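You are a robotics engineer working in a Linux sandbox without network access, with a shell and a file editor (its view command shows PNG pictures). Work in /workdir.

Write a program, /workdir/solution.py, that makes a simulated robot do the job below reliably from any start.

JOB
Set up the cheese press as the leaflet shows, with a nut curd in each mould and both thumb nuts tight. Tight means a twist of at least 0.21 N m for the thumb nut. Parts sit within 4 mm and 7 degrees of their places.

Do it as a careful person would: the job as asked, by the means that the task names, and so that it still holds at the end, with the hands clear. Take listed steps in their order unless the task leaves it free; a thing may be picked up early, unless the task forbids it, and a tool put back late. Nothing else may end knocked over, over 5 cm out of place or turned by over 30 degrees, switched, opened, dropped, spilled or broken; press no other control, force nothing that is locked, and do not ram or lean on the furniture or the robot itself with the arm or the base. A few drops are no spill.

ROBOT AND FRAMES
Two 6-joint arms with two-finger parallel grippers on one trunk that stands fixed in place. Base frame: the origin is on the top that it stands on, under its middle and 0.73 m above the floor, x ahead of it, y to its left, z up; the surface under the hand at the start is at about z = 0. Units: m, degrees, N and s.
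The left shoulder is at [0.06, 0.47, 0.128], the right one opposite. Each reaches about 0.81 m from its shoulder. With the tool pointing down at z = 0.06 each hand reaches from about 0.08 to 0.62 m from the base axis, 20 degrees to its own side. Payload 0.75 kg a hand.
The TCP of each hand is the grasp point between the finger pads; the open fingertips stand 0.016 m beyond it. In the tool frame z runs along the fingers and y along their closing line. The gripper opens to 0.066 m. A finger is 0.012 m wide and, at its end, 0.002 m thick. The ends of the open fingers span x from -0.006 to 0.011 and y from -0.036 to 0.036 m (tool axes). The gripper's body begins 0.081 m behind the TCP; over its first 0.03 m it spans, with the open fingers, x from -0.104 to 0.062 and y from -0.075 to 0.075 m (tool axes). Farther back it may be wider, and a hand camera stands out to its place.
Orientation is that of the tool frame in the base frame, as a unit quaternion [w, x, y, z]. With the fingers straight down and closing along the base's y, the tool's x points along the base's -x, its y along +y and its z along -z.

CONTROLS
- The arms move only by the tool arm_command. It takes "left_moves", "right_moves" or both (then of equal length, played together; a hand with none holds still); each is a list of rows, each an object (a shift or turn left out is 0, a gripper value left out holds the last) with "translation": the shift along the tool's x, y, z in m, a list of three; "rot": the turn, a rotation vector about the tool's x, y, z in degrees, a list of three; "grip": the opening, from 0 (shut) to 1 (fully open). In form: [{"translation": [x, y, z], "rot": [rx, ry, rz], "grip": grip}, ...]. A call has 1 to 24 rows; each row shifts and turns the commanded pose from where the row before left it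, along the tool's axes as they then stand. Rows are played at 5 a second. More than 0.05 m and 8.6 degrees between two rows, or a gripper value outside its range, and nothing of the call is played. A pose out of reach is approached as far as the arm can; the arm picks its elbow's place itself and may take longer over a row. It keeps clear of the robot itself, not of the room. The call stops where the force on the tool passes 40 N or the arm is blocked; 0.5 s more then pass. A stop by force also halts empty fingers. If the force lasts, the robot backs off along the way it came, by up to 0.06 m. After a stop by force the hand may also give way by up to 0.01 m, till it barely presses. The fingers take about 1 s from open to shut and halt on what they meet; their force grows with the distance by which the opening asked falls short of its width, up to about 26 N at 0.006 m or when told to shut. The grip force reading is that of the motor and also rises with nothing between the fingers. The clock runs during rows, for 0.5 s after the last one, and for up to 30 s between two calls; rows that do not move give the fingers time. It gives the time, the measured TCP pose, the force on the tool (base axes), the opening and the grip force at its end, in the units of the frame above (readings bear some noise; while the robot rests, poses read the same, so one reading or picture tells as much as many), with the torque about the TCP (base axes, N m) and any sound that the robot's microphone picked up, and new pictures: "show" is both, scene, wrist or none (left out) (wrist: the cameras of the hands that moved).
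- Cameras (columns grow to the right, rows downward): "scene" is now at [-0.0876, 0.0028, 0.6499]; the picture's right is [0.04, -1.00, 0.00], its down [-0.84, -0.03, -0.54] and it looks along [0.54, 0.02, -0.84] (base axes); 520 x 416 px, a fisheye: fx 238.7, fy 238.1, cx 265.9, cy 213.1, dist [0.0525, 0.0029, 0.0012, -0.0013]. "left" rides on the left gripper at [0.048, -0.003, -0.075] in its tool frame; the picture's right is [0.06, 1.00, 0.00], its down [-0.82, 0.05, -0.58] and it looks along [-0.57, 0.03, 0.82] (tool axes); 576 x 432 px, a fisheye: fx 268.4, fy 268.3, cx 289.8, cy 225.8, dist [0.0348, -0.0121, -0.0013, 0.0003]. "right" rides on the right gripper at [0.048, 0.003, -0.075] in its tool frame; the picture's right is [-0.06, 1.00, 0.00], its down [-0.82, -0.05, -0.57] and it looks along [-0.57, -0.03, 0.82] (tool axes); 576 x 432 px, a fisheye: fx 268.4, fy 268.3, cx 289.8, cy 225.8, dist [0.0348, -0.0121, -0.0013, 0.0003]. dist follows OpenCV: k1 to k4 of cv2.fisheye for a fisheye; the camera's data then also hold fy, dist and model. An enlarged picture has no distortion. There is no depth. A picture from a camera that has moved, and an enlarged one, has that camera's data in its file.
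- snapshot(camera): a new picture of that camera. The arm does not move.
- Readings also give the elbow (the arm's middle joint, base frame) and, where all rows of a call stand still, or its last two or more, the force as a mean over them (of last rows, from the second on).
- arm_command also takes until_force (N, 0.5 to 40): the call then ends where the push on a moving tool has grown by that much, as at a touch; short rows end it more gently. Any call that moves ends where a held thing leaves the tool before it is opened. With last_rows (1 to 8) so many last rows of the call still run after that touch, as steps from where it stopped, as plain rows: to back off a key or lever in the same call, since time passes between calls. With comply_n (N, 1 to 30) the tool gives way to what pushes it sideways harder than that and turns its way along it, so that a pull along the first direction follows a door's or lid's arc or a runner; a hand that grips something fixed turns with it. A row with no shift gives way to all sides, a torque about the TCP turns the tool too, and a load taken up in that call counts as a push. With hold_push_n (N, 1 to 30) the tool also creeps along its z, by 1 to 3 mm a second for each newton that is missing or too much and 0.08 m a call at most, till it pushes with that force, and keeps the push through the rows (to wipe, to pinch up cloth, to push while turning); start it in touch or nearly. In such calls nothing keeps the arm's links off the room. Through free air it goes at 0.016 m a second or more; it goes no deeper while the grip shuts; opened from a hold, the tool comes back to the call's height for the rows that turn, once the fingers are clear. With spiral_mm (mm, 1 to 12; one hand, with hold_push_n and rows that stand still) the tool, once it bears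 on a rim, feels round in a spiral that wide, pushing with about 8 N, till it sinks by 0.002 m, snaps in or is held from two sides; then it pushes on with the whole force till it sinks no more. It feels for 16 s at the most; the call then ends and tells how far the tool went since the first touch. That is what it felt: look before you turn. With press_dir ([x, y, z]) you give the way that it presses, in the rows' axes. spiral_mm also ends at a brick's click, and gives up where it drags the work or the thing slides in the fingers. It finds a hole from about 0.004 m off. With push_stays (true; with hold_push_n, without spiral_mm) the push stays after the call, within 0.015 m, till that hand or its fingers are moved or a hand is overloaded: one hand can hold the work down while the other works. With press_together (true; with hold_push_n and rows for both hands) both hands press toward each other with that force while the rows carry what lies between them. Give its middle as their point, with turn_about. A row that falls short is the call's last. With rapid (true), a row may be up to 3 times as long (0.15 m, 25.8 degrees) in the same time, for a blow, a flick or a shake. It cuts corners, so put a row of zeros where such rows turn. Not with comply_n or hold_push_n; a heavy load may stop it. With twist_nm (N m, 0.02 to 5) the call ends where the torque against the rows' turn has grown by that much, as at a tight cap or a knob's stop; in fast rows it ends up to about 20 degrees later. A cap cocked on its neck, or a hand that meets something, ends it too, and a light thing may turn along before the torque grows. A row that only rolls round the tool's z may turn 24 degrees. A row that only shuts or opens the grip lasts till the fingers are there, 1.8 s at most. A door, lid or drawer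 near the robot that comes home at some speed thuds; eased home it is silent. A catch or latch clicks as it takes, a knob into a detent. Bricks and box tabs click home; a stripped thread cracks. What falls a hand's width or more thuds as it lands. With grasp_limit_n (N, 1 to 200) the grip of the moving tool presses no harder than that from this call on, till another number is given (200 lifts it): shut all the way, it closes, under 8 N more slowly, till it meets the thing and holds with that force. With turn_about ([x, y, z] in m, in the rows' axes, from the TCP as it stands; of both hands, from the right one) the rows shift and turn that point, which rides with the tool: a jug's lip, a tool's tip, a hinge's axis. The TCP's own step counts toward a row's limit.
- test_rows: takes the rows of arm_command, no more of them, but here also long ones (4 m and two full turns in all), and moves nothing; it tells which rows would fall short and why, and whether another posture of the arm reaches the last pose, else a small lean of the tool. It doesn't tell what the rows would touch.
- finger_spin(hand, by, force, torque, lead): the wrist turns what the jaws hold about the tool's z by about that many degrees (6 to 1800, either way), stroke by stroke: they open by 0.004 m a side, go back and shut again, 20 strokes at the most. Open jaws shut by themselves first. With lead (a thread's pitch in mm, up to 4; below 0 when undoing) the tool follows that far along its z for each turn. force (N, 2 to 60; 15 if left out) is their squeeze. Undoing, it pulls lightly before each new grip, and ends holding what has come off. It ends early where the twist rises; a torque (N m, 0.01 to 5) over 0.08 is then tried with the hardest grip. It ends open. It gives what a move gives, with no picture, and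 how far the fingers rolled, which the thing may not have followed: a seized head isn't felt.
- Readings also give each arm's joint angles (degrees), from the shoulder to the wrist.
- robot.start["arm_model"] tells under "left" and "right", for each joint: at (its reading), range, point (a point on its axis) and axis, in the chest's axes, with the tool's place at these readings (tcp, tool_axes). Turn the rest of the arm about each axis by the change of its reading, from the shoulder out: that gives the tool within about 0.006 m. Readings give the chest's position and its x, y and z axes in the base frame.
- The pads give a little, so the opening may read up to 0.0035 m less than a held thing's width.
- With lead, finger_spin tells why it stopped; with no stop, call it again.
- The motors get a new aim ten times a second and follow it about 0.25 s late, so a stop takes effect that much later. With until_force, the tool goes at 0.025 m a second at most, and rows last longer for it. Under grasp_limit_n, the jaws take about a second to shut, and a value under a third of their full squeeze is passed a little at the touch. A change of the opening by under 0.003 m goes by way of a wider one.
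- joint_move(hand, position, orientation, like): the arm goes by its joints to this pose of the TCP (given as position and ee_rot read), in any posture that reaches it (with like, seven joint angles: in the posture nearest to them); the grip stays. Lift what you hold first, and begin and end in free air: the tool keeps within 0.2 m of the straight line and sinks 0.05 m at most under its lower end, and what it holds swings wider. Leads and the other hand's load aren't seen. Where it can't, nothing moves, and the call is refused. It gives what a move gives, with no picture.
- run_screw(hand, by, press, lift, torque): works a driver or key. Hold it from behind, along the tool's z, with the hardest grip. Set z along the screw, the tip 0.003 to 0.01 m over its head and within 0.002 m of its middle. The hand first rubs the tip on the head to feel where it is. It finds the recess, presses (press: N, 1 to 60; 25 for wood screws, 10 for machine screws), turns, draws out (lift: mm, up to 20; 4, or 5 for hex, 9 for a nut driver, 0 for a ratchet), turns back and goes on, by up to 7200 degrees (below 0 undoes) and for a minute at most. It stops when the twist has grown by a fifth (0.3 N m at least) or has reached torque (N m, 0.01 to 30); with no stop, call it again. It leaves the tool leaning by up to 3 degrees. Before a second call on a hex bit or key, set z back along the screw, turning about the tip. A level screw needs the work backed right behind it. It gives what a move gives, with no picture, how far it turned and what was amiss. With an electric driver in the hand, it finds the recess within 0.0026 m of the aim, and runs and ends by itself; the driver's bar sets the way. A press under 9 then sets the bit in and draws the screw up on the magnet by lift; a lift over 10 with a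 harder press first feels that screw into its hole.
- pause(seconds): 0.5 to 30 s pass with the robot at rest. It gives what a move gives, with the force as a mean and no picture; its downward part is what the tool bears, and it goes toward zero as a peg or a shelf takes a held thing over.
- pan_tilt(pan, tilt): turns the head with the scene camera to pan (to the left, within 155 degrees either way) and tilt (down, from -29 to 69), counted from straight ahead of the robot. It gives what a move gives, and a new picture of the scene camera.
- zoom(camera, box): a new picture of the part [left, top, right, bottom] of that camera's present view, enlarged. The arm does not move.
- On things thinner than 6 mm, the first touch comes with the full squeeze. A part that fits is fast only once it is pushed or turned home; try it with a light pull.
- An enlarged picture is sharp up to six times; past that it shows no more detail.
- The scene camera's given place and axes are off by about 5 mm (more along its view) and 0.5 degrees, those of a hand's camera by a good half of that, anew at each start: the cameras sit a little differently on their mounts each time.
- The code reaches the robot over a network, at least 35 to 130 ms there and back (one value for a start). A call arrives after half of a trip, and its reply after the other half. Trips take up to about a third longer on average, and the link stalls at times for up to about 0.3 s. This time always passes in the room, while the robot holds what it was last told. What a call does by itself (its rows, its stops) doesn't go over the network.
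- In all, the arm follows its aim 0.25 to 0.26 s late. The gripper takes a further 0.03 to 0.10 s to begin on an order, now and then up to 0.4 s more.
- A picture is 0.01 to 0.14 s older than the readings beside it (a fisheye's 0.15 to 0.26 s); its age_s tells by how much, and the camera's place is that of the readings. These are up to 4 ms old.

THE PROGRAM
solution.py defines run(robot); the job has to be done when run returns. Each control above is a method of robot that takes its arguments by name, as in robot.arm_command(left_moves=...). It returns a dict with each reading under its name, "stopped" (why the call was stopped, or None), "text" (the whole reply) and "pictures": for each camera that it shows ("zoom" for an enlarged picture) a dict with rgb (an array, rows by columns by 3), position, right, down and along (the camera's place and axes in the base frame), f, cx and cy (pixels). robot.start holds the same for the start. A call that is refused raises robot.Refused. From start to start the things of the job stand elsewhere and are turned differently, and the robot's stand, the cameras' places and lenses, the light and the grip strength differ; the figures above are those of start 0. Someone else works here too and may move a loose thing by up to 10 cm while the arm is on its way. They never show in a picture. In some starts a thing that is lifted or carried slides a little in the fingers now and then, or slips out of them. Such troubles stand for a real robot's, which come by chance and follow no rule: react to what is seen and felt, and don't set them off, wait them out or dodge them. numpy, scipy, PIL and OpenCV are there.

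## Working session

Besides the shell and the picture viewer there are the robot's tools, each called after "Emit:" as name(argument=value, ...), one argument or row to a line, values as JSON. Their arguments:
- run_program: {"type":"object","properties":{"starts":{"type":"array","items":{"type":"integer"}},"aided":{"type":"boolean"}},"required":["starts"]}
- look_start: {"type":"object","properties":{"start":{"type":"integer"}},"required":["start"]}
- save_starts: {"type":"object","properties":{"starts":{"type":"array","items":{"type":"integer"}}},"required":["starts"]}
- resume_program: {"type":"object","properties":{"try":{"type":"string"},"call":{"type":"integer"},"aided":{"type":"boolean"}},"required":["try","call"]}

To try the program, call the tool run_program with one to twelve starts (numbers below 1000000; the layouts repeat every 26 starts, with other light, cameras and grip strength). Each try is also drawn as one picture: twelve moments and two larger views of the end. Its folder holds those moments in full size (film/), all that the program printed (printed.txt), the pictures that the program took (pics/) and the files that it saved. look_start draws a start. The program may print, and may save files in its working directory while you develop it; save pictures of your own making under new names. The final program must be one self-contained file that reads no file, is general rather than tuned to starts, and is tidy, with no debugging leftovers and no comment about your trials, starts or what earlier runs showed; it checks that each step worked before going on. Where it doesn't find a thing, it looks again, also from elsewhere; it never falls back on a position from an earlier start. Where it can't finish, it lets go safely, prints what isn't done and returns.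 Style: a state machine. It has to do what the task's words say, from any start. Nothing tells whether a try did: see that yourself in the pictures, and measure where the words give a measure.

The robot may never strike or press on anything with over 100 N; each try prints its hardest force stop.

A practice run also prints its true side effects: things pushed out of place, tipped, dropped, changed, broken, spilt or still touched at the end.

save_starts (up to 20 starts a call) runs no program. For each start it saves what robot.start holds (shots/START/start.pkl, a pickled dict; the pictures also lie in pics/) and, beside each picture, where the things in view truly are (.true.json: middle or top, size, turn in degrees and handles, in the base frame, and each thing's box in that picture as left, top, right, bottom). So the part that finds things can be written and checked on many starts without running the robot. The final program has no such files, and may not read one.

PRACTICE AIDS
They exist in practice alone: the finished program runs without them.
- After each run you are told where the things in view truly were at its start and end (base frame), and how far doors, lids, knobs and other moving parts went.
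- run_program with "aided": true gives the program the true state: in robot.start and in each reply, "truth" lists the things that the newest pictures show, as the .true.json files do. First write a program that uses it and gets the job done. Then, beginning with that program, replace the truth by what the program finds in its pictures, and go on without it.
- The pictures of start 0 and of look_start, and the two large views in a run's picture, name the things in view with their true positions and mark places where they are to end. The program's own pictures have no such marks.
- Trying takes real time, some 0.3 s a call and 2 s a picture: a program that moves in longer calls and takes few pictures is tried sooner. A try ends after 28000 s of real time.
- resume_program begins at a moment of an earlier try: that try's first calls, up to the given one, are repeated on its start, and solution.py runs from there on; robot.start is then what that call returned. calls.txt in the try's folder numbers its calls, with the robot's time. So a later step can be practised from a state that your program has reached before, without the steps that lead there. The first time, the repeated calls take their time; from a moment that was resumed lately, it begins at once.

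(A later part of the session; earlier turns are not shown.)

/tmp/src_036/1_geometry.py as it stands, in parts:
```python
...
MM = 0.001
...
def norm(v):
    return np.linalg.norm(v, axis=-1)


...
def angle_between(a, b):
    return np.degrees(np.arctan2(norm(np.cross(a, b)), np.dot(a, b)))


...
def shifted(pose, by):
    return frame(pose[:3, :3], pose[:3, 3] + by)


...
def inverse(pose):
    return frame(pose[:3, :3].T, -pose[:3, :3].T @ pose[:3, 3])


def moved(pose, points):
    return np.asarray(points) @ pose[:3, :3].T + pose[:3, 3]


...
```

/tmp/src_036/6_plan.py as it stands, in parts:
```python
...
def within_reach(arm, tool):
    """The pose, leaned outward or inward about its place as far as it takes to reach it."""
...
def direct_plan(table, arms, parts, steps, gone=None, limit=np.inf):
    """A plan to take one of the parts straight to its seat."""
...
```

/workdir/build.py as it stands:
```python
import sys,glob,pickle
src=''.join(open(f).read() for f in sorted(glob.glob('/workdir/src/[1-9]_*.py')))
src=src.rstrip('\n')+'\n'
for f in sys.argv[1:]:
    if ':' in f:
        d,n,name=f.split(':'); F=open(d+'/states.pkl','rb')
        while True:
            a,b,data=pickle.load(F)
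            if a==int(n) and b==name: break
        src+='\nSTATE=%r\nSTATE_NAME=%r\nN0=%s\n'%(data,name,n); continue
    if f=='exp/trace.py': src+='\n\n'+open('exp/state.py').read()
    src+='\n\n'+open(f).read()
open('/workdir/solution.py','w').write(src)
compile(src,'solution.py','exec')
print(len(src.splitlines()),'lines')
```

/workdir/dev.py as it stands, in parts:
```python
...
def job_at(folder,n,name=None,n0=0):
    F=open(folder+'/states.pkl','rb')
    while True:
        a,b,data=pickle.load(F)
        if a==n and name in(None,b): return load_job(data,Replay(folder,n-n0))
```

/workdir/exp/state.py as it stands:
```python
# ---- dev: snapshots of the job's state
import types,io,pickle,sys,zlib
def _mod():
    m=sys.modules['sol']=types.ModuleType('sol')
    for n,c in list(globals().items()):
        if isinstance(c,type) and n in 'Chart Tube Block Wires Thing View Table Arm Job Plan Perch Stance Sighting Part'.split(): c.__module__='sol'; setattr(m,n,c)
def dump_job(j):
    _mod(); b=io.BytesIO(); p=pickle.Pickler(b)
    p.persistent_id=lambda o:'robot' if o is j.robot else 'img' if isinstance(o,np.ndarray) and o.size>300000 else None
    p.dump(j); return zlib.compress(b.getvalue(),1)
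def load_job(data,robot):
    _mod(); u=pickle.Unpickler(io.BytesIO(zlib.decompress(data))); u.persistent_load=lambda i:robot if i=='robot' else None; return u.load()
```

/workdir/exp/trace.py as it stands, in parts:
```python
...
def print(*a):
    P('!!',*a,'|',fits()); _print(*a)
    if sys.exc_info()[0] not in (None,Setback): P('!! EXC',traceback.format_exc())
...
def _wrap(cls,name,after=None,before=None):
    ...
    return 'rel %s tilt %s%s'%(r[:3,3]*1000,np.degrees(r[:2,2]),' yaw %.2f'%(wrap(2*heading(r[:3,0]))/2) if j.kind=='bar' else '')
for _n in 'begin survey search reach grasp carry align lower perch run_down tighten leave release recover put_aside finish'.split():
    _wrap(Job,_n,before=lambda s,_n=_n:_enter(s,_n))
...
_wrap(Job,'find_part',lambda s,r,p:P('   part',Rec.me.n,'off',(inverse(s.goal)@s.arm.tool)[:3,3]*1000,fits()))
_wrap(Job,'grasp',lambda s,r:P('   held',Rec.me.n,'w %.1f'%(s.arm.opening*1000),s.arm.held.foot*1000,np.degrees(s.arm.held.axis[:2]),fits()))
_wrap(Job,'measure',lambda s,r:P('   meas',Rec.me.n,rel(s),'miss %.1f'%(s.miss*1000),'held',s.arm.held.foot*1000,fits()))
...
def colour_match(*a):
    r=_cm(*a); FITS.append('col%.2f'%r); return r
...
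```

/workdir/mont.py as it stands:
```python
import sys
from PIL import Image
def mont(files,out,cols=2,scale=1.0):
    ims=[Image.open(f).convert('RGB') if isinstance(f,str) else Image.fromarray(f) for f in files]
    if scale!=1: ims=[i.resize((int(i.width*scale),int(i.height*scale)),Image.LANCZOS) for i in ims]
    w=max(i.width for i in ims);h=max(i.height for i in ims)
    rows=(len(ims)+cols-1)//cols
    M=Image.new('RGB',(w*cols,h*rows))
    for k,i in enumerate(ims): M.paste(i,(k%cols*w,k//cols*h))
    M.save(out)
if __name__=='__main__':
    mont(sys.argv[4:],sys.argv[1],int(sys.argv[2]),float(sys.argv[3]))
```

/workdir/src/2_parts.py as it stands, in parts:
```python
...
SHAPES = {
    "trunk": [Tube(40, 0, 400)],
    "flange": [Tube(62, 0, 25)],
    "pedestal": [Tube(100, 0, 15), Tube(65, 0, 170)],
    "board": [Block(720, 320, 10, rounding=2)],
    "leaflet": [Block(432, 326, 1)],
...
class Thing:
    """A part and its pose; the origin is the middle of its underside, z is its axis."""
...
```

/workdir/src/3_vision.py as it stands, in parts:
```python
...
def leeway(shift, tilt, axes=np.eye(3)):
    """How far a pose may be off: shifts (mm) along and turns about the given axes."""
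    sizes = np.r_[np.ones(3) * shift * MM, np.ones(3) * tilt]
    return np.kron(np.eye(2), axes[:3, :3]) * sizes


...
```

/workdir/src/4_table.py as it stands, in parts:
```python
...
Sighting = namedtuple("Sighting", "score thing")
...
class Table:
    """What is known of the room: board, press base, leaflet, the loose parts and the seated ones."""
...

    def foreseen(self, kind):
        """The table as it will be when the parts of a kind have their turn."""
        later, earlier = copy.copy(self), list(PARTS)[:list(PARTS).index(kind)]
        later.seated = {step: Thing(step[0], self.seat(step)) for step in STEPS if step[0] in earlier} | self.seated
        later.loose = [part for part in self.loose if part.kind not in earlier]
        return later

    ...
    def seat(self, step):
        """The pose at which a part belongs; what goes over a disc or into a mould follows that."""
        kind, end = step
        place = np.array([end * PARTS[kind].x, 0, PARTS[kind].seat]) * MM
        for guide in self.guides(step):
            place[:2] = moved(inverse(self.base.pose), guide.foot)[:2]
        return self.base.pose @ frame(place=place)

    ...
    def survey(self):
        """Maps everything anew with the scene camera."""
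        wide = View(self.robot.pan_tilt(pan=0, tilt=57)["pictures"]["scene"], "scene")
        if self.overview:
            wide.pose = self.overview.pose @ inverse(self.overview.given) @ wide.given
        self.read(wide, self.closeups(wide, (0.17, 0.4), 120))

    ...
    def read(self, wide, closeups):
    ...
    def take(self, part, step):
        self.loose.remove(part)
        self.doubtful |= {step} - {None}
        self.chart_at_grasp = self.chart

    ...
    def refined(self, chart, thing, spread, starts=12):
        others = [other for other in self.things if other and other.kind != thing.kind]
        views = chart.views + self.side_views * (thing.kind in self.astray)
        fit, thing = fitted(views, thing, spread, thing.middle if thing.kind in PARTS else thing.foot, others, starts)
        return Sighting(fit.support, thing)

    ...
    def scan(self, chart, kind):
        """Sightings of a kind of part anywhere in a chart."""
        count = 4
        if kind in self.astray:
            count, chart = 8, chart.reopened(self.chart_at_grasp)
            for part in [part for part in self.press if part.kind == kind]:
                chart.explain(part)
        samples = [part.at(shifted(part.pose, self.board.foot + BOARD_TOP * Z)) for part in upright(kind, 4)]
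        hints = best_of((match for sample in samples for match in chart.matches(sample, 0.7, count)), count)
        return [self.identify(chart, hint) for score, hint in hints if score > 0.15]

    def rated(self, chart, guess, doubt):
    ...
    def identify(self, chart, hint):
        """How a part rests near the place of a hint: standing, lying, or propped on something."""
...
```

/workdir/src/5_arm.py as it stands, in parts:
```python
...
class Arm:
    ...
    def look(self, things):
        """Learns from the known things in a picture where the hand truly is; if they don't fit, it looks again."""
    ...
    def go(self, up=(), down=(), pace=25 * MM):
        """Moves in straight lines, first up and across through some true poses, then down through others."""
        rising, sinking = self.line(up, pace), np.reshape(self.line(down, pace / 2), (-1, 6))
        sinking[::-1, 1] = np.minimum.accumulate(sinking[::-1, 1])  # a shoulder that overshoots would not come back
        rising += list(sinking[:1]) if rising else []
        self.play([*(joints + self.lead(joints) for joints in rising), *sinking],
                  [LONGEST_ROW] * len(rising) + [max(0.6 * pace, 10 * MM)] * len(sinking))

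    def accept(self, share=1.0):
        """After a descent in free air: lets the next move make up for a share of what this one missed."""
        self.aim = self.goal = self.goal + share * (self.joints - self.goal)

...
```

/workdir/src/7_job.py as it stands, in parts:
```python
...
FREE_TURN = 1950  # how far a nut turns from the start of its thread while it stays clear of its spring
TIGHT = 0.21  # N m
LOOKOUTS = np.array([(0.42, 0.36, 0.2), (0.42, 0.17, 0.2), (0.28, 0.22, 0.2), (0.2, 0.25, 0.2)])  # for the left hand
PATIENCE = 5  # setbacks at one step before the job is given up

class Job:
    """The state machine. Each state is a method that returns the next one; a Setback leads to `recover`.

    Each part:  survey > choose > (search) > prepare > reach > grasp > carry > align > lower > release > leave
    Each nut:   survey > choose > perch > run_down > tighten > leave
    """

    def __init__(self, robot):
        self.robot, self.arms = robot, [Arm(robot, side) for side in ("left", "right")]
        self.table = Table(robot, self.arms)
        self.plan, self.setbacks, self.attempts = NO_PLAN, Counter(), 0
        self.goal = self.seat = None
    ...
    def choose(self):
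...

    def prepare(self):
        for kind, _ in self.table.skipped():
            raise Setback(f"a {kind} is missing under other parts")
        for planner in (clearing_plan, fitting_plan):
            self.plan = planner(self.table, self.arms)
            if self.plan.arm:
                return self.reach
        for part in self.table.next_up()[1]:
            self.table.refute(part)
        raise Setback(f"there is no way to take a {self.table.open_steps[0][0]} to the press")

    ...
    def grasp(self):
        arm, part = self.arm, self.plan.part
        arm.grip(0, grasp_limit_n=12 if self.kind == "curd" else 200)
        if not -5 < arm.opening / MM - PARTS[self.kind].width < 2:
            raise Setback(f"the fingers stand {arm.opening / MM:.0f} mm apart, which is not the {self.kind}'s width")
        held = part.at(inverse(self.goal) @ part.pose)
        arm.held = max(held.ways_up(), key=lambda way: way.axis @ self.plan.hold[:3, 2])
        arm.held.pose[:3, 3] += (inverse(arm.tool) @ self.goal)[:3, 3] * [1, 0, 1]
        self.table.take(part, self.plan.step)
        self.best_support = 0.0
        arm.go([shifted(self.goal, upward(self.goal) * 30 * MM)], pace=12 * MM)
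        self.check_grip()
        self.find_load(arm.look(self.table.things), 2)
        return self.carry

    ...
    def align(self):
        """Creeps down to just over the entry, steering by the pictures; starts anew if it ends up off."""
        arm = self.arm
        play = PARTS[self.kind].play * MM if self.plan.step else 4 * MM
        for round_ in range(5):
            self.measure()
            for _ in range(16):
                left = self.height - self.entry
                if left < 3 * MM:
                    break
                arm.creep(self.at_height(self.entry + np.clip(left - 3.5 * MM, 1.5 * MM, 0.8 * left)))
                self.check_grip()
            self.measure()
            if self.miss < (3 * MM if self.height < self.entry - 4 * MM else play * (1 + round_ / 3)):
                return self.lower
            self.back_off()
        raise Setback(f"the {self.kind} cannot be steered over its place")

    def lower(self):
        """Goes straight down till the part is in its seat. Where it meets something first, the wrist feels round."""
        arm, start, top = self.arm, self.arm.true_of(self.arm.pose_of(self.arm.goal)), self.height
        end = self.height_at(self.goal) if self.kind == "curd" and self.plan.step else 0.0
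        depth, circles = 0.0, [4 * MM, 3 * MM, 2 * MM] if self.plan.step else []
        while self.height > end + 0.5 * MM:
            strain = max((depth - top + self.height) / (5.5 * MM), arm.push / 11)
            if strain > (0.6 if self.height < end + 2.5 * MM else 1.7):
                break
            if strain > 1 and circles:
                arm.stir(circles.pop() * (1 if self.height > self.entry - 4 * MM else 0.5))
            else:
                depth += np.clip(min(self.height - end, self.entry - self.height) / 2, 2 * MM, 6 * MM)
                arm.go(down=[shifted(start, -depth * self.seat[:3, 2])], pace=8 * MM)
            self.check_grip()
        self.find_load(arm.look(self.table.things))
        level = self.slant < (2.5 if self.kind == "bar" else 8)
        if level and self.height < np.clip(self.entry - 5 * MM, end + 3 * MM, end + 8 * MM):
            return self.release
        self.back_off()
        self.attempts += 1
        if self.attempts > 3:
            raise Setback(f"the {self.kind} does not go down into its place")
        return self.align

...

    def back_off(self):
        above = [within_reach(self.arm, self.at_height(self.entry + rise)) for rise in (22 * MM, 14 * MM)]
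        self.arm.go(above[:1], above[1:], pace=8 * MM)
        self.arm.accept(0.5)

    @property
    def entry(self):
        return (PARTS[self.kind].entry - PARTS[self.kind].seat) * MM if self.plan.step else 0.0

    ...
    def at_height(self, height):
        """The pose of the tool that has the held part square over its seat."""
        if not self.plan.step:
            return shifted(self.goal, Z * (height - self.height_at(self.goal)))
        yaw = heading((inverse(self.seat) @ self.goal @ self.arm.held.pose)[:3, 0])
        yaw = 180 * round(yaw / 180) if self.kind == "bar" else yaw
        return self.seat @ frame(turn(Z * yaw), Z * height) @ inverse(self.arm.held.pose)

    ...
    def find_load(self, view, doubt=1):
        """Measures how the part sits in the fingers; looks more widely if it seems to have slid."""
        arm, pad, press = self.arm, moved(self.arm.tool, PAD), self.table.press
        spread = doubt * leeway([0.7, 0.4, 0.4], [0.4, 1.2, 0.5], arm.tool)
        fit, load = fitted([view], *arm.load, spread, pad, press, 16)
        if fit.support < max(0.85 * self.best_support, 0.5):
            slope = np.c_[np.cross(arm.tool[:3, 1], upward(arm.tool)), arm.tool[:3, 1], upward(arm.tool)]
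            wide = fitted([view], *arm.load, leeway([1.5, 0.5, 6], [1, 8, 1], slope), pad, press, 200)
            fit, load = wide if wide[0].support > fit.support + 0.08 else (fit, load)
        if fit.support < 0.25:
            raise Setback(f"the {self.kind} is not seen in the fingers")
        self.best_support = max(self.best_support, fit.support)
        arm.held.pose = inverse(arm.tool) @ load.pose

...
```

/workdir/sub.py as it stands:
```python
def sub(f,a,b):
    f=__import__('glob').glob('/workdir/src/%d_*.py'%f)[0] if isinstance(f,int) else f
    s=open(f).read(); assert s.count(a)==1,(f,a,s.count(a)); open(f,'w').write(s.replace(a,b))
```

View /workdir/v/a.png

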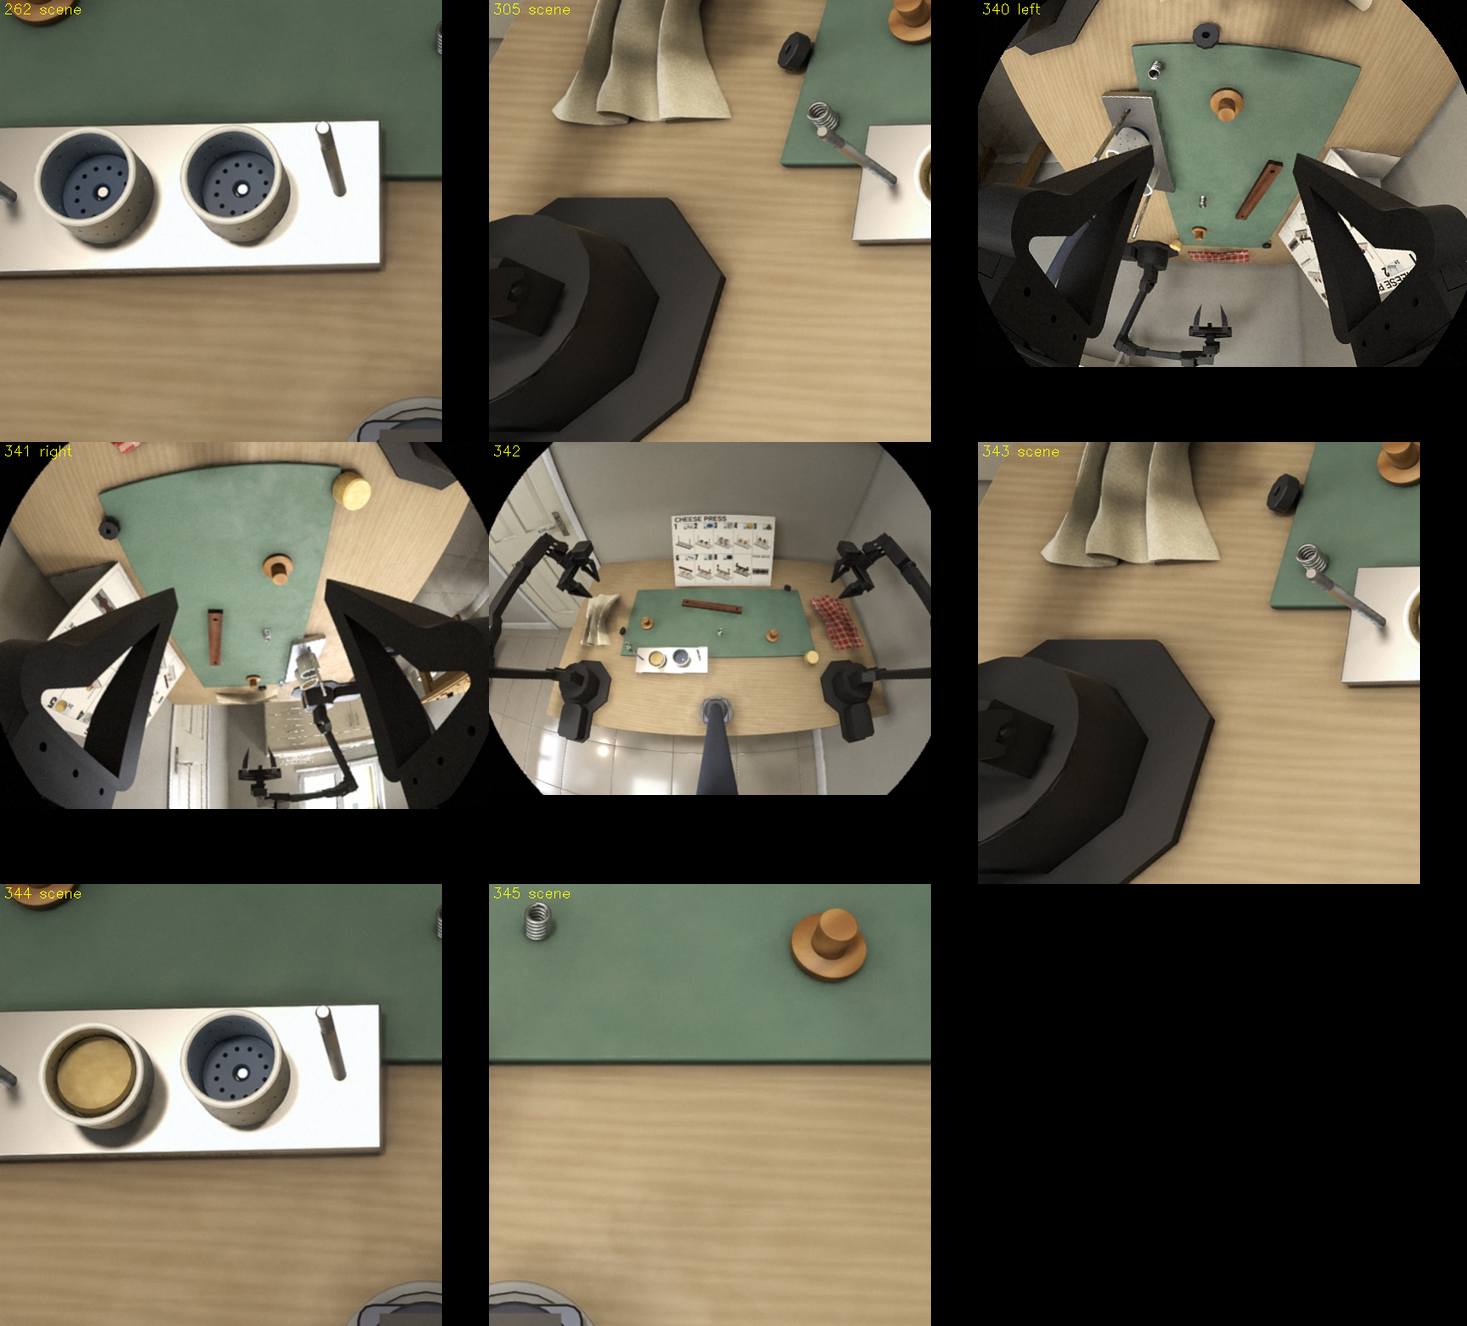

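```bash
cd /workdir && PYTHONPATH=. python3 - <<'E'
from sub import sub
sub(7,'''            fit, load = wide if wide[0].support > fit.support + 0.08 else (fit, load)
''','''            if wide[0].support > max(fit.support + 0.08, fit.support * fit.count / wide[0].count):
                fit, load = wide
''')
sub(7,'''                if left < 3 * MM:
''','''                if left < 3 * MM or arm.push > TOUCH:
''')
sub(7,"arm.push / 11)","arm.push / TOUCH)")
sub(7,'''TIGHT = 0.21  # N m
''','''TIGHT = 0.21  # N m
TOUCH = 11  # N; a downward push that the joints' friction does not explain
''')
sub(7,'''    def back_off(self):
        above = [within_reach(self.arm, self.at_height(self.entry + rise)) for rise in (22 * MM, 14 * MM)]
        self.arm.go(above[:1], above[1:], pace=8 * MM)
        self.arm.accept(0.5)
''','''    def back_off(self, rise=14 * MM):
        """Draws the held part straight out, and only then sets it square over its entry."""
        arm = self.arm
        out = shifted(arm.tool, self.seat[:3, 2] * max(self.entry + 3 * MM - self.height, 0))
        way = [out, self.at_height(self.entry + rise + 8 * MM), self.at_height(self.entry + rise)]
        *up, down = (within_reach(arm, pose) for pose in way)
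        arm.go(up, [down], pace=8 * MM)
        arm.accept(0.5)
''')
sub(7,'''    def prepare(self):
        for kind''','''    def prepare(self):
        for mould, step in self.table.askew().items():
            self.plan = direct_plan(self.table, self.arms, [mould], [step])
            if self.plan.arm:
                return self.reach
        for kind''')
sub(7,'''        self.table.take(part, self.plan.step)
        self.best_support = 0.0
        arm.go(''','''        askew = part in self.table.askew()
        self.table.take(part, self.plan.step)
        self.best_support, self.attempts = 0.0, 0
        return self.square_up if askew and self.plan.step else self.lift

    def square_up(self):
        """Lifts a mould that stands askew just clear of its disc, so that it stays round a curd that is in it."""
        self.seat = self.table.seat(self.plan.step)
        self.find_load(self.arm.look(self.table.things), 2)
        self.back_off(6 * MM)
        return self.align

    def lift(self):
        arm = self.arm
        arm.go(''')
sub(7,"reach > grasp > carry > align","reach > grasp > lift > carry > align")
sub(7,'''    Each part:  survey > choose > (search) > prepare > reach > grasp > lift > carry > align > lower > release > leave
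    Each nut:   survey''','''    Each part: survey > choose > (search) > prepare > reach > grasp > lift > carry > align > lower > release > leave
    Each nut:  survey''')
sub(4,'''    def foreseen(self, kind):''','''    def askew(self):
        """The moulds that stand tipped on their discs, with their steps."""
        return {part: step for part in self.loose for step in self.open_steps
                if part.kind == step[0] == "mould" and norm(part.foot - self.seat(step)[:3, 3]) < 12 * MM}

    def foreseen(self, kind):''')
sub(4,'''        return [self.identify(chart, hint) for score, hint in hints if score > 0.15]
''','''        found = [self.identify(chart, hint) for score, hint in hints if score > 0.15]
        for step in [step for step in self.doubtful if step[0] == kind == "mould"]:  # it may be tipped on its disc
            support, mould = self.refined(chart, Thing(kind, self.seat(step)), leeway(3, 7), 300)
            found.append(Sighting(2 * support * (colour_match(chart.views, mould, self.things) > 0.4), mould))
        return found
''')
sub('exp/trace.py',"reach grasp carry","reach grasp lift square_up carry")
sub('exp/trace.py',"_wrap(Job,'grasp',","_wrap(Job,'lift',")
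E
awk 'length>120' src/*.py; python3 - <<'E'
exec(open('/workdir/dev.py').read())
j=job_at('/workdir/runs/042_start40',300,'survey')
for t in [*j.table.things]: t.shapes=SHAPES[t.kind]
j.table.chart=j.table.chart_at_grasp=None
_s=Table.scan
def scan(s,c,k):
    r=_s(s,c,k); print([(round(x.score,2),x.thing.foot*1000,angle_between(x.thing.axis,s.base.axis)) for x in r]); return r
Table.scan=scan
j.survey(); T=j.table
print(T.askew(),[moved(inverse(T.seat(s)),p.foot)*1000 for p,s in T.askew().items()]); print(j.choose(),j.prepare(),j.plan.cost)
E
python3 build.py exp/trace.py runs/042_start40:300:survey
```

```text
[(np.float64(0.39), array([249.8 , 521.81,   0.04]), np.float64(8.813786612148272)), (np.float64(0.43), array([357.14, 482.14,  28.91]), np.float64(90.37188367933078)), (np.float64(0.53), array([385.5 , 522.04,  28.88]), np.float64(98.59407185922157)), (np.float64(0.36), array([ 468.46, -314.23,   10.  ]), np.float64(8.836899429897022)), (np.float64(1.56), array([167.94, 192.59,  21.76]), np.float64(10.20939365344861))]
{<sol.Thing object at 0x7fc1221160f0>: ('mould', 1)} [array([ 1.54, -0.1 , -1.88])]
<bound method Job.prepare of <sol.Job object at 0x7fc1220d8440>> <bound method Job.reach of <sol.Job object at 0x7fc1220d8440>> 25.4529991642426
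2075 lines
```

```bash
cd /workdir && ls && wc -l src/* && cat src/7_job.py
```

```text
build.py
dev.py
exp
mont.py
pics
runs
shots
solution.py
src
start0
sub.py
v
  218 src/1_geometry.py
  134 src/2_parts.py
  312 src/3_vision.py
  359 src/4_table.py
  217 src/5_arm.py
  220 src/6_plan.py
  501 src/7_job.py
 1961 total
# ---------------------------------------------------------------- the job

PITCH = 1.25 * MM
FREE_TURN = 1950  # how far a nut turns from the start of its thread while it stays clear of its spring
TIGHT = 0.21  # N m
TOUCH = 11  # N; a downward push that the joints' friction does not explain
LOOKOUTS = np.array([(0.42, 0.36, 0.2), (0.42, 0.17, 0.2), (0.28, 0.22, 0.2), (0.2, 0.25, 0.2)])  # for the left hand
PATIENCE = 5  # setbacks at one step before the job is given up


class Job:
    """The state machine. Each state is a method that returns the next one; a Setback leads to `recover`.

    Each part: survey > choose > (search) > prepare > reach > grasp > lift > carry > align > lower > release > leave
    Each nut:  survey > choose > perch > run_down > tighten > leave
    """

    def __init__(self, robot):
        self.robot, self.arms = robot, [Arm(robot, side) for side in ("left", "right")]
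        self.table = Table(robot, self.arms)
        self.plan, self.setbacks, self.attempts = NO_PLAN, Counter(), 0
        self.goal = self.seat = None
        self.best_support = 0.0
        self.slack = {step: FREE_TURN for step in STEPS if step[0] == "nut"}  # of the nuts that are not yet tight

    @property
    def arm(self):
        return self.plan.arm

    @property
    def kind(self):
        return self.plan.part.kind

    @property
    def patience(self):
        return PATIENCE - max(self.setbacks.values(), default=0)

    def run(self):
        state = self.begin
        while state:
            try:
                state = state()
            except Exception as setback:  # whatever it is, the hands have to be brought to a safe end
                print(f"Setback in {state.__name__}: {setback}")
                state = self.after_setback(state)

    def after_setback(self, state):
        self.setbacks[len(self.table.open_steps) + len(self.slack)] += 1
        if state in (self.let_go, self.finish):
            return self.finish if state == self.let_go else None
        if self.patience < -2:
            return self.let_go
        return self.recover if self.table.leaflet else self.begin

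    # States that look and decide

    def begin(self):
        for arm in self.arms:
            arm.go([within_reach(arm, frame(DOWN, arm.tool[:3, 3] * [1, 1, 0] + 0.27 * Z)), self.rest_pose(arm)])
        self.table.survey()
        for arm in self.arms:
            arm.look(self.table.things)
        return self.choose

    def survey(self):
        self.park()
        self.table.side_views = [arm.look(self.table.things) for arm in self.arms if self.table.astray and not arm.held]
        self.table.survey()
        return self.choose

    def choose(self):
        if self.arm and self.arm.held:
            return self.put_aside
        steps, parts = self.table.next_up()
        if self.patience <= 0 or not (steps or self.slack):
            return self.finish
        if not steps:
            return self.perch
        return self.search if len(parts) < len(steps) else self.prepare

    def search(self):
        """Looks for a missing part all over the table, from several places."""
        steps, parts = self.table.next_up()
        for chart in self.outlooks():
            self.table.look_for(steps[0][0], chart)
            steps, parts = self.table.next_up()
            if len(parts) >= len(steps):
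                break
        self.park()
        if steps and not parts:
            raise Setback(f"no {steps[0][0]} is to be seen")
        return self.prepare if steps else self.choose

    def prepare(self):
        for mould, step in self.table.askew().items():
            self.plan = direct_plan(self.table, self.arms, [mould], [step])
            if self.plan.arm:
                return self.reach
        for kind, _ in self.table.skipped():
            raise Setback(f"a {kind} is missing under other parts")
        for planner in (clearing_plan, fitting_plan):
            self.plan = planner(self.table, self.arms)
            if self.plan.arm:
                return self.reach
        for part in self.table.next_up()[1]:
            self.table.refute(part)
        raise Setback(f"there is no way to take a {self.table.open_steps[0][0]} to the press")

    # States that move a part

    def reach(self):
        part = self.plan.part
        self.goal = picking(self.table, self.arm, part, self.plan.hold).tool
        self.come_down_on(part)
        return self.grasp

    def grasp(self):
        arm, part = self.arm, self.plan.part
        arm.grip(0, grasp_limit_n=12 if self.kind == "curd" else 200)
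        if not -5 < arm.opening / MM - PARTS[self.kind].width < 2:
            raise Setback(f"the fingers stand {arm.opening / MM:.0f} mm apart, which is not the {self.kind}'s width")
        held = part.at(inverse(self.goal) @ part.pose)
        arm.held = max(held.ways_up(), key=lambda way: way.axis @ self.plan.hold[:3, 2])
        arm.held.pose[:3, 3] += (inverse(arm.tool) @ self.goal)[:3, 3] * [1, 0, 1]
        askew = part in self.table.askew()
        self.table.take(part, self.plan.step)
        self.best_support, self.attempts = 0.0, 0
        return self.square_up if askew and self.plan.step else self.lift

    def square_up(self):
        """Lifts a mould that stands askew just clear of its disc, so that it stays round a curd that is in it."""
        self.seat = self.table.seat(self.plan.step)
        self.find_load(self.arm.look(self.table.things), 2)
        self.back_off(6 * MM)
        return self.align

    def lift(self):
        arm = self.arm
        arm.go([shifted(self.goal, upward(self.goal) * 30 * MM)], pace=12 * MM)
        self.check_grip()
        self.find_load(arm.look(self.table.things), 2)
        return self.carry

    def carry(self):
        arm, step, hold = self.arm, self.plan.step, self.arm.held.pose
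        cost, tool = seating(self.table, arm, step, hold) if step else picking(self.table, arm, self.plan.spot, hold)
        if cost == np.inf:
            raise Setback(f"the {self.kind} sits badly in the fingers")
        self.goal = tool
        self.seat = self.table.seat(step) if step else frame(place=moved(self.goal, arm.held.foot))
        self.attempts = 0
        self.travel(self.at_height(self.entry + 15 * MM + slide_room(arm.held)))
        return self.align

    def align(self):
        """Creeps down to just over the entry, steering by the pictures; starts anew if it ends up off."""
        arm = self.arm
        play = PARTS[self.kind].play * MM if self.plan.step else 4 * MM
        for round_ in range(5):
            self.measure()
            for _ in range(16):
                left = self.height - self.entry
                if left < 3 * MM or arm.push > TOUCH:
                    break
                arm.creep(self.at_height(self.entry + np.clip(left - 3.5 * MM, 1.5 * MM, 0.8 * left)))
                self.check_grip()
            self.measure()
            if self.miss < (3 * MM if self.height < self.entry - 4 * MM else play * (1 + round_ / 3)):
                return self.lower
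            self.back_off()
        raise Setback(f"the {self.kind} cannot be steered over its place")

    def lower(self):
        """Goes straight down till the part is in its seat. Where it meets something first, the wrist feels round."""
        arm, start, top = self.arm, self.arm.true_of(self.arm.pose_of(self.arm.goal)), self.height
        end = self.height_at(self.goal) if self.kind == "curd" and self.plan.step else 0.0
        depth, circles = 0.0, [4 * MM, 3 * MM, 2 * MM] if self.plan.step else []
        while self.height > end + 0.5 * MM:
            strain = max((depth - top + self.height) / (5.5 * MM), arm.push / TOUCH)
            if strain > (0.6 if self.height < end + 2.5 * MM else 1.7):
                break
            if strain > 1 and circles:
                arm.stir(circles.pop() * (1 if self.height > self.entry - 4 * MM else 0.5))
            else:
                depth += np.clip(min(self.height - end, self.entry - self.height) / 2, 2 * MM, 6 * MM)
                arm.go(down=[shifted(start, -depth * self.seat[:3, 2])], pace=8 * MM)
            self.check_grip()
        self.find_load(arm.look(self.table.things))
        level = self.slant < (2.5 if self.kind == "bar" else 8)
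        if level and self.height < np.clip(self.entry - 5 * MM, end + 3 * MM, end + 8 * MM):
            return self.release
        self.back_off()
        self.attempts += 1
        if self.attempts > 3:
            raise Setback(f"the {self.kind} does not go down into its place")
        return self.align

    def release(self):
        arm, table, step = self.arm, self.table, self.plan.step
        if step:
            table.seated[step] = arm.held.at(self.seat)
        else:
            table.loose.append(self.plan.spot)
        arm.held = None
        self.open_up(gape(self.kind))
        return self.leave

    # States that turn a nut. A nut that is tightened alone tips the bar, so both are run down first.

    def perch(self):
        self.plan = perch_plan(self.table, self.arms, max(self.slack, key=self.slack.get))
        self.goal, nut = self.plan.tool, self.table.seated[self.plan.step]
        self.come_down_on(nut)
        self.arm.accept()
        self.arm.poise()
        return self.run_down

    def run_down(self):
        arm, step = self.arm, self.plan.step
        while self.slack[step]:
            start, angle = arm.aim[5], min(self.plan.stroke, self.slack[step])
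            self.slack[step] -= angle
            arm.roll(angle, opening=0, grasp_limit_n=200, twist_nm=0.2)
            if arm.reply["stopped"]:
                self.slack[step] = 0
            self.end_stroke(start)
        return self.leave if any(self.slack.values()) else self.tighten

    def tighten(self):
        """Turns in ever smaller steps and reads the twist at rest. As readings are noisy, it aims well over TIGHT."""
        arm = self.arm
        free = np.mean([arm.roll(3) for _ in range(6)])
        arm.roll(-18)
        for _ in range(1 + int(FREE_TURN / self.plan.stroke)):
            start, twists, peak = arm.aim[5], [0.0] * 3, 0.0
            arm.grip(0, grasp_limit_n=200)
            while arm.aim[5] - start < self.plan.stroke - 5 and peak < 1.5 * TIGHT:
                twists.append(arm.roll(np.interp(max(twists[-2:]) / TIGHT, [0.6, 1.2, 1.8], [18, 7, 2])) - free)
                peak = max(peak, np.mean(twists[-3:]))
            self.end_stroke(start)
            if peak >= 1.3 * TIGHT:
                del self.slack[self.plan.step]
                return self.leave
        raise Setback("the nut does not get tight")

    def leave(self):
        self.withdraw(self.arm)
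        return self.survey

    # States for when things go wrong, and the end

    def recover(self):
        """Backs away from a step that failed. A part that is still in the fingers stays there."""
        arm = self.arm
        if arm and not self.rests(arm):
            arm.mishaps.append(self.goal)
            self.take_stock(arm)
            if not arm.held:
                self.open_up(min(arm.opening + 12 * MM, WIDEST))
            self.withdraw(arm, 70 * MM if arm.held else 45 * MM)
            arm.go(down=[shifted(arm.true_of(arm.pose_of(arm.goal)), -3 * MM * Z)])
            arm.accept()
        return self.survey

    def put_aside(self):
        """Sets down a part that could not be fitted, so that it can be taken anew."""
        arm = self.arm
        for posture in (upright, toppled):
            for spot in free_spots(self.table, posture(self.kind, 15), [arm]):
                if picking(self.table, arm, spot, arm.held.pose).cost < np.inf:
                    self.plan = self.plan._replace(step=None, spot=spot)
                    return self.carry
        raise Setback(f"there is no place to set the {self.kind} down")

    def let_go(self):
        """The last resort: lowers a held part where it is till it touches something, and leaves it there."""
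        for arm in [arm for arm in self.arms if arm.held]:
            with contextlib.suppress(Setback, self.robot.Refused):
                start = arm.tool
                for depth in np.arange(0, start[2, 3], 5 * MM):
                    arm.go(down=[shifted(start, -depth * Z)])
                    if depth > 20 * MM and arm.tool[2, 3] > start[2, 3] - depth + 8 * MM:
                        break
            with contextlib.suppress(Setback, self.robot.Refused):
                arm.grip(arm.opening + 12 * MM)
                self.withdraw(arm)
        return self.finish

    def finish(self):
        missing = Counter(kind for kind, _ in self.table.open_steps)
        undone = [f"{count} x {kind} to be put on the press" for kind, count in missing.items()]
        undone += [f"{len(self.slack)} x nut to be tightened"] if self.slack else []
        undone += ["a nut is tight before it is down" for step, nut in self.table.seated.items() if step[0] == "nut"
                   and step not in self.slack and moved(inverse(self.table.seat(step)), nut.foot)[2] > -4 * MM]
        print("Not done: " + "; ".join(undone) if undone else "The press is set up and both thumb nuts are tight.")

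    # Their helpers

    @staticmethod
    def rest_pose(arm):
        """Beside the board, out of the scene camera's way, with the hand's camera on the press."""
        side = np.sign(arm.shoulder[1])
        return frame(turn(Z * -90 * side) @ DOWN @ turn(Y * -22), (0.31, 0.38 * side, 0.25))

    def rests(self, arm):
        return norm((arm.tool - self.rest_pose(arm))[:3, 3]) < 0.03

    def park(self):
        for arm in self.arms:
            if not self.rests(arm):
                arm.go(*route(self.table, arm, self.rest_pose(arm)))
            if not arm.held and arm.opening < WIDEST - 3 * MM:
                arm.grip(WIDEST)

    def outlooks(self):
        """Charts from the head, from each hand as it goes over the table, and of what the resting arm hid."""
        table = self.table
        yield table.whole_chart()
        for arm in self.arms:
            for place in LOOKOUTS * [1, np.sign(arm.shoulder[1]), 1]:
                lookout = frame(turn(Z * heading(place - arm.shoulder)) @ DOWN, place)
                arm.go(*route(table, arm, within_reach(arm, lookout)))
                yield Chart(arm.look(table.things))
            yield table.whole_chart()
            self.park()

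    def come_down_on(self, part):
        """Takes the open fingers to their goal round a part, looking at it before each step down."""
        arm, up = self.arm, upward(self.goal)
        arm.grip(gape(part.kind))
        clear = ((part.skin() - moved(self.goal, PAD)) @ up).max() + 9 * MM
        self.travel(shifted(self.goal, up * max(HOVER, clear + 20 * MM)))
        wanted, lag = np.inf, 0.0
        for _ in range(14):
            self.find_part(part)
            off = (arm.tool - self.goal)[:3, 3]
            height, aside = off @ up, norm(off - up * (off @ up))
            lag = max(lag + 0.55 * (height - wanted), 0)
            strain = max(lag / (3 * MM), arm.push / 10)
            if aside < 3 * MM and height < (1.2 * MM if strain < 1 else min(0.35 * part.height, 6 * MM)):
                return
            if strain > 2.2:
                break
            if height > clear + 6 * MM:
                wanted = clear + 3 * MM
            elif aside > 2.5 * MM:
                wanted = max(height - MM, 0)
            else:
                wanted = max(0.3 * height - 1.5 * MM, 0)
            arm.creep(within_reach(arm, shifted(self.goal, up * wanted)))
        raise Setback(f"the fingers do not come down round the {part.kind}")

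    def open_up(self, opening):
        """Opens the fingers. If they are caught, as within a mould's rim, they ease off and try again higher up."""
        arm = self.arm
        for _ in range(4):
            arm.grip(opening)
            if arm.opening > opening - 4 * MM:
                return
            arm.grip(arm.opening - 3 * MM)
            self.withdraw(arm, 4 * MM)

    @staticmethod
    def withdraw(arm, rise=40 * MM):
        tool = arm.tool
        arm.go([within_reach(arm, shifted(tool, upward(tool) * height)) for height in (rise / 2, rise)], pace=10 * MM)

    def end_stroke(self, start):
        """Opens the fingers and rolls back to where the stroke began, as much lower as the nut has come down."""
        arm, nut = self.arm, self.table.seated[self.plan.step]
        if arm.opening < 20 * MM:
            raise Setback("the fingers have lost the nut")
        angle = arm.aim[5] - start
        travel = -nut.axis * PITCH * angle / 360
        nut.pose = shifted(nut.pose, travel)
        arm.roll(-angle, opening=gape("nut") - 4 * MM)
        arm.poise(travel)

    def travel(self, pose):
        up, down = route(self.table, self.arm, within_reach(self.arm, shifted(pose, 12 * MM * Z)))
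        self.arm.go(up, [*down, within_reach(self.arm, pose)])
        self.arm.accept(0.7)

    def back_off(self, rise=14 * MM):
        """Draws the held part straight out, and only then sets it square over its entry."""
        arm = self.arm
        out = shifted(arm.tool, self.seat[:3, 2] * max(self.entry + 3 * MM - self.height, 0))
        way = [out, self.at_height(self.entry + rise + 8 * MM), self.at_height(self.entry + rise)]
        *up, down = (within_reach(arm, pose) for pose in way)
        arm.go(up, [down], pace=8 * MM)
        arm.accept(0.5)

    @property
    def entry(self):
        return (PARTS[self.kind].entry - PARTS[self.kind].seat) * MM if self.plan.step else 0.0

    def height_at(self, tool):
        return moved(inverse(self.seat) @ tool, self.arm.held.foot)[2]

    @property
    def height(self):
        """How far the held part is above its seat."""
        return self.height_at(self.arm.tool)

    @property
    def slant(self):
        return angle_between(self.arm.load[0].axis, self.seat[:3, 2]) if self.plan.step else 0.0

    def at_height(self, height):
        """The pose of the tool that has the held part square over its seat."""
        if not self.plan.step:
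            return shifted(self.goal, Z * (height - self.height_at(self.goal)))
        yaw = heading((inverse(self.seat) @ self.goal @ self.arm.held.pose)[:3, 0])
        yaw = 180 * round(yaw / 180) if self.kind == "bar" else yaw
        return self.seat @ frame(turn(Z * yaw), Z * height) @ inverse(self.arm.held.pose)

    @property
    def miss(self):
        """How far the held part's hole or middle is from where it has to come down."""
        points = np.outer((-1, 1), X) * (ROD_X * MM if self.kind == "bar" else 0)
        wanted = self.at_height(self.height) @ self.arm.held.pose
        return norm((moved(self.arm.load[0].pose, points) - moved(wanted, points))[:, :2]).max()

    def take_stock(self, arm):
        arm.command([{}] * 4)
        if arm.held and arm.opening < 5 * MM:
            self.table.astray.add(arm.held.kind)
            arm.held = None

    def check_grip(self):
        if self.arm.opening < 5 * MM:
            raise Setback(f"the {self.kind} has left the fingers")

    def find_part(self, part):
        """Corrects the place of the part that the hand is coming to, and the hand's goal with it."""
        table, view = self.table, self.arm.look(self.table.things)
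        loose, middle = part in table.loose, part.middle
        group = [part] if loose else table.press
        spread = resting_leeway(part, 1.5, table.chart.eye) if loose else sliding(0.7, 0.3)
        fit = Fit([view], group, spread, middle, table.things, starts=10)
        if loose and part.kind in table.astray:
            wide = Fit([view], group, resting_leeway(part, 8, table.chart.eye), middle, table.things, starts=200)
            fit = wide if wide.support > fit.support + 0.1 else fit
        for thing in group:
            thing.pose = fit.motion @ thing.pose
        self.goal = fit.motion @ self.goal
        if fit.count > 20 and fit.support < max(0.8 - colour_match([view], part, table.things), 0.3):
            if loose:
                table.refute(part)
            raise Setback(f"the {part.kind} is no longer where it was")
        if norm(part.middle - middle) > 8 * MM or angle_between(Z, fit.motion[:3, 2]) > 8:
            raise Setback(f"the {part.kind} does not rest as it seemed to")

    def find_load(self, view, doubt=1):
        """Measures how the part sits in the fingers; looks more widely if it seems to have slid."""
        arm, pad, press = self.arm, moved(self.arm.tool, PAD), self.table.press
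        spread = doubt * leeway([0.7, 0.4, 0.4], [0.4, 1.2, 0.5], arm.tool)
        fit, load = fitted([view], *arm.load, spread, pad, press, 16)
        if fit.support < max(0.85 * self.best_support, 0.5):
            slope = np.c_[np.cross(arm.tool[:3, 1], upward(arm.tool)), arm.tool[:3, 1], upward(arm.tool)]
            wide = fitted([view], *arm.load, leeway([1.5, 0.5, 6], [1, 8, 1], slope), pad, press, 200)
            if wide[0].support > max(fit.support + 0.08, fit.support * fit.count / wide[0].count):
                fit, load = wide
        if fit.support < 0.25:
            raise Setback(f"the {self.kind} is not seen in the fingers")
        self.best_support = max(self.best_support, fit.support)
        arm.held.pose = inverse(arm.tool) @ load.pose

    def measure(self):
        arm, table = self.arm, self.table
        view = arm.look(table.things)
        self.find_load(view)
        if self.plan.step and self.kind == "bar":
            self.measure_from_aside()
        elif self.plan.step:
            fit = Fit([view], table.press, leeway(0.6, 0.15), arm.load[0].foot, arm.load, starts=6)
            if fit.support < 0.45:
                raise Setback("the press is no longer where it was")
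            fit.move_cameras([view])
            for guide in table.guides(self.plan.step):
                play = Fit([view], [guide], sliding(0.5, 0.01), guide.foot, table.press + arm.load, starts=6)
                guide.pose = play.motion @ guide.pose
            self.seat = fit.motion @ table.seat(self.plan.step)

    def measure_from_aside(self):
        """The bar hides the press from its own hand, so the head and the other hand watch its ends."""
        arm, table = self.arm, self.table
        tips = moved(table.base.pose, np.array([(-ROD_X, 0, ROD_TOP - 25), (ROD_X, 0, ROD_TOP - 25)]) * MM)
        other, = (a for a in self.arms if a is not arm)
        closeups = []
        for wide in (table.overview, other.look(table.things)):
            views = [wide.zoom(self.robot, pixel) for pixel in wide.project(tips)]
            Fit(views, table.press, leeway(0.7, 0.1), tips.mean(0), arm.load, starts=10).move_cameras(views)
            closeups += views
        bar = arm.held.at(table.seat(self.plan.step) @ inverse(self.seat) @ arm.load[0].pose)
        fit = Fit(closeups, [bar], leeway(2, 0.8), bar.middle, [table.base], starts=30)
        self.seat = arm.load[0].pose @ inverse(fit.motion @ bar.pose) @ table.seat(self.plan.step)


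def run(robot):
    Job(robot).run()
```

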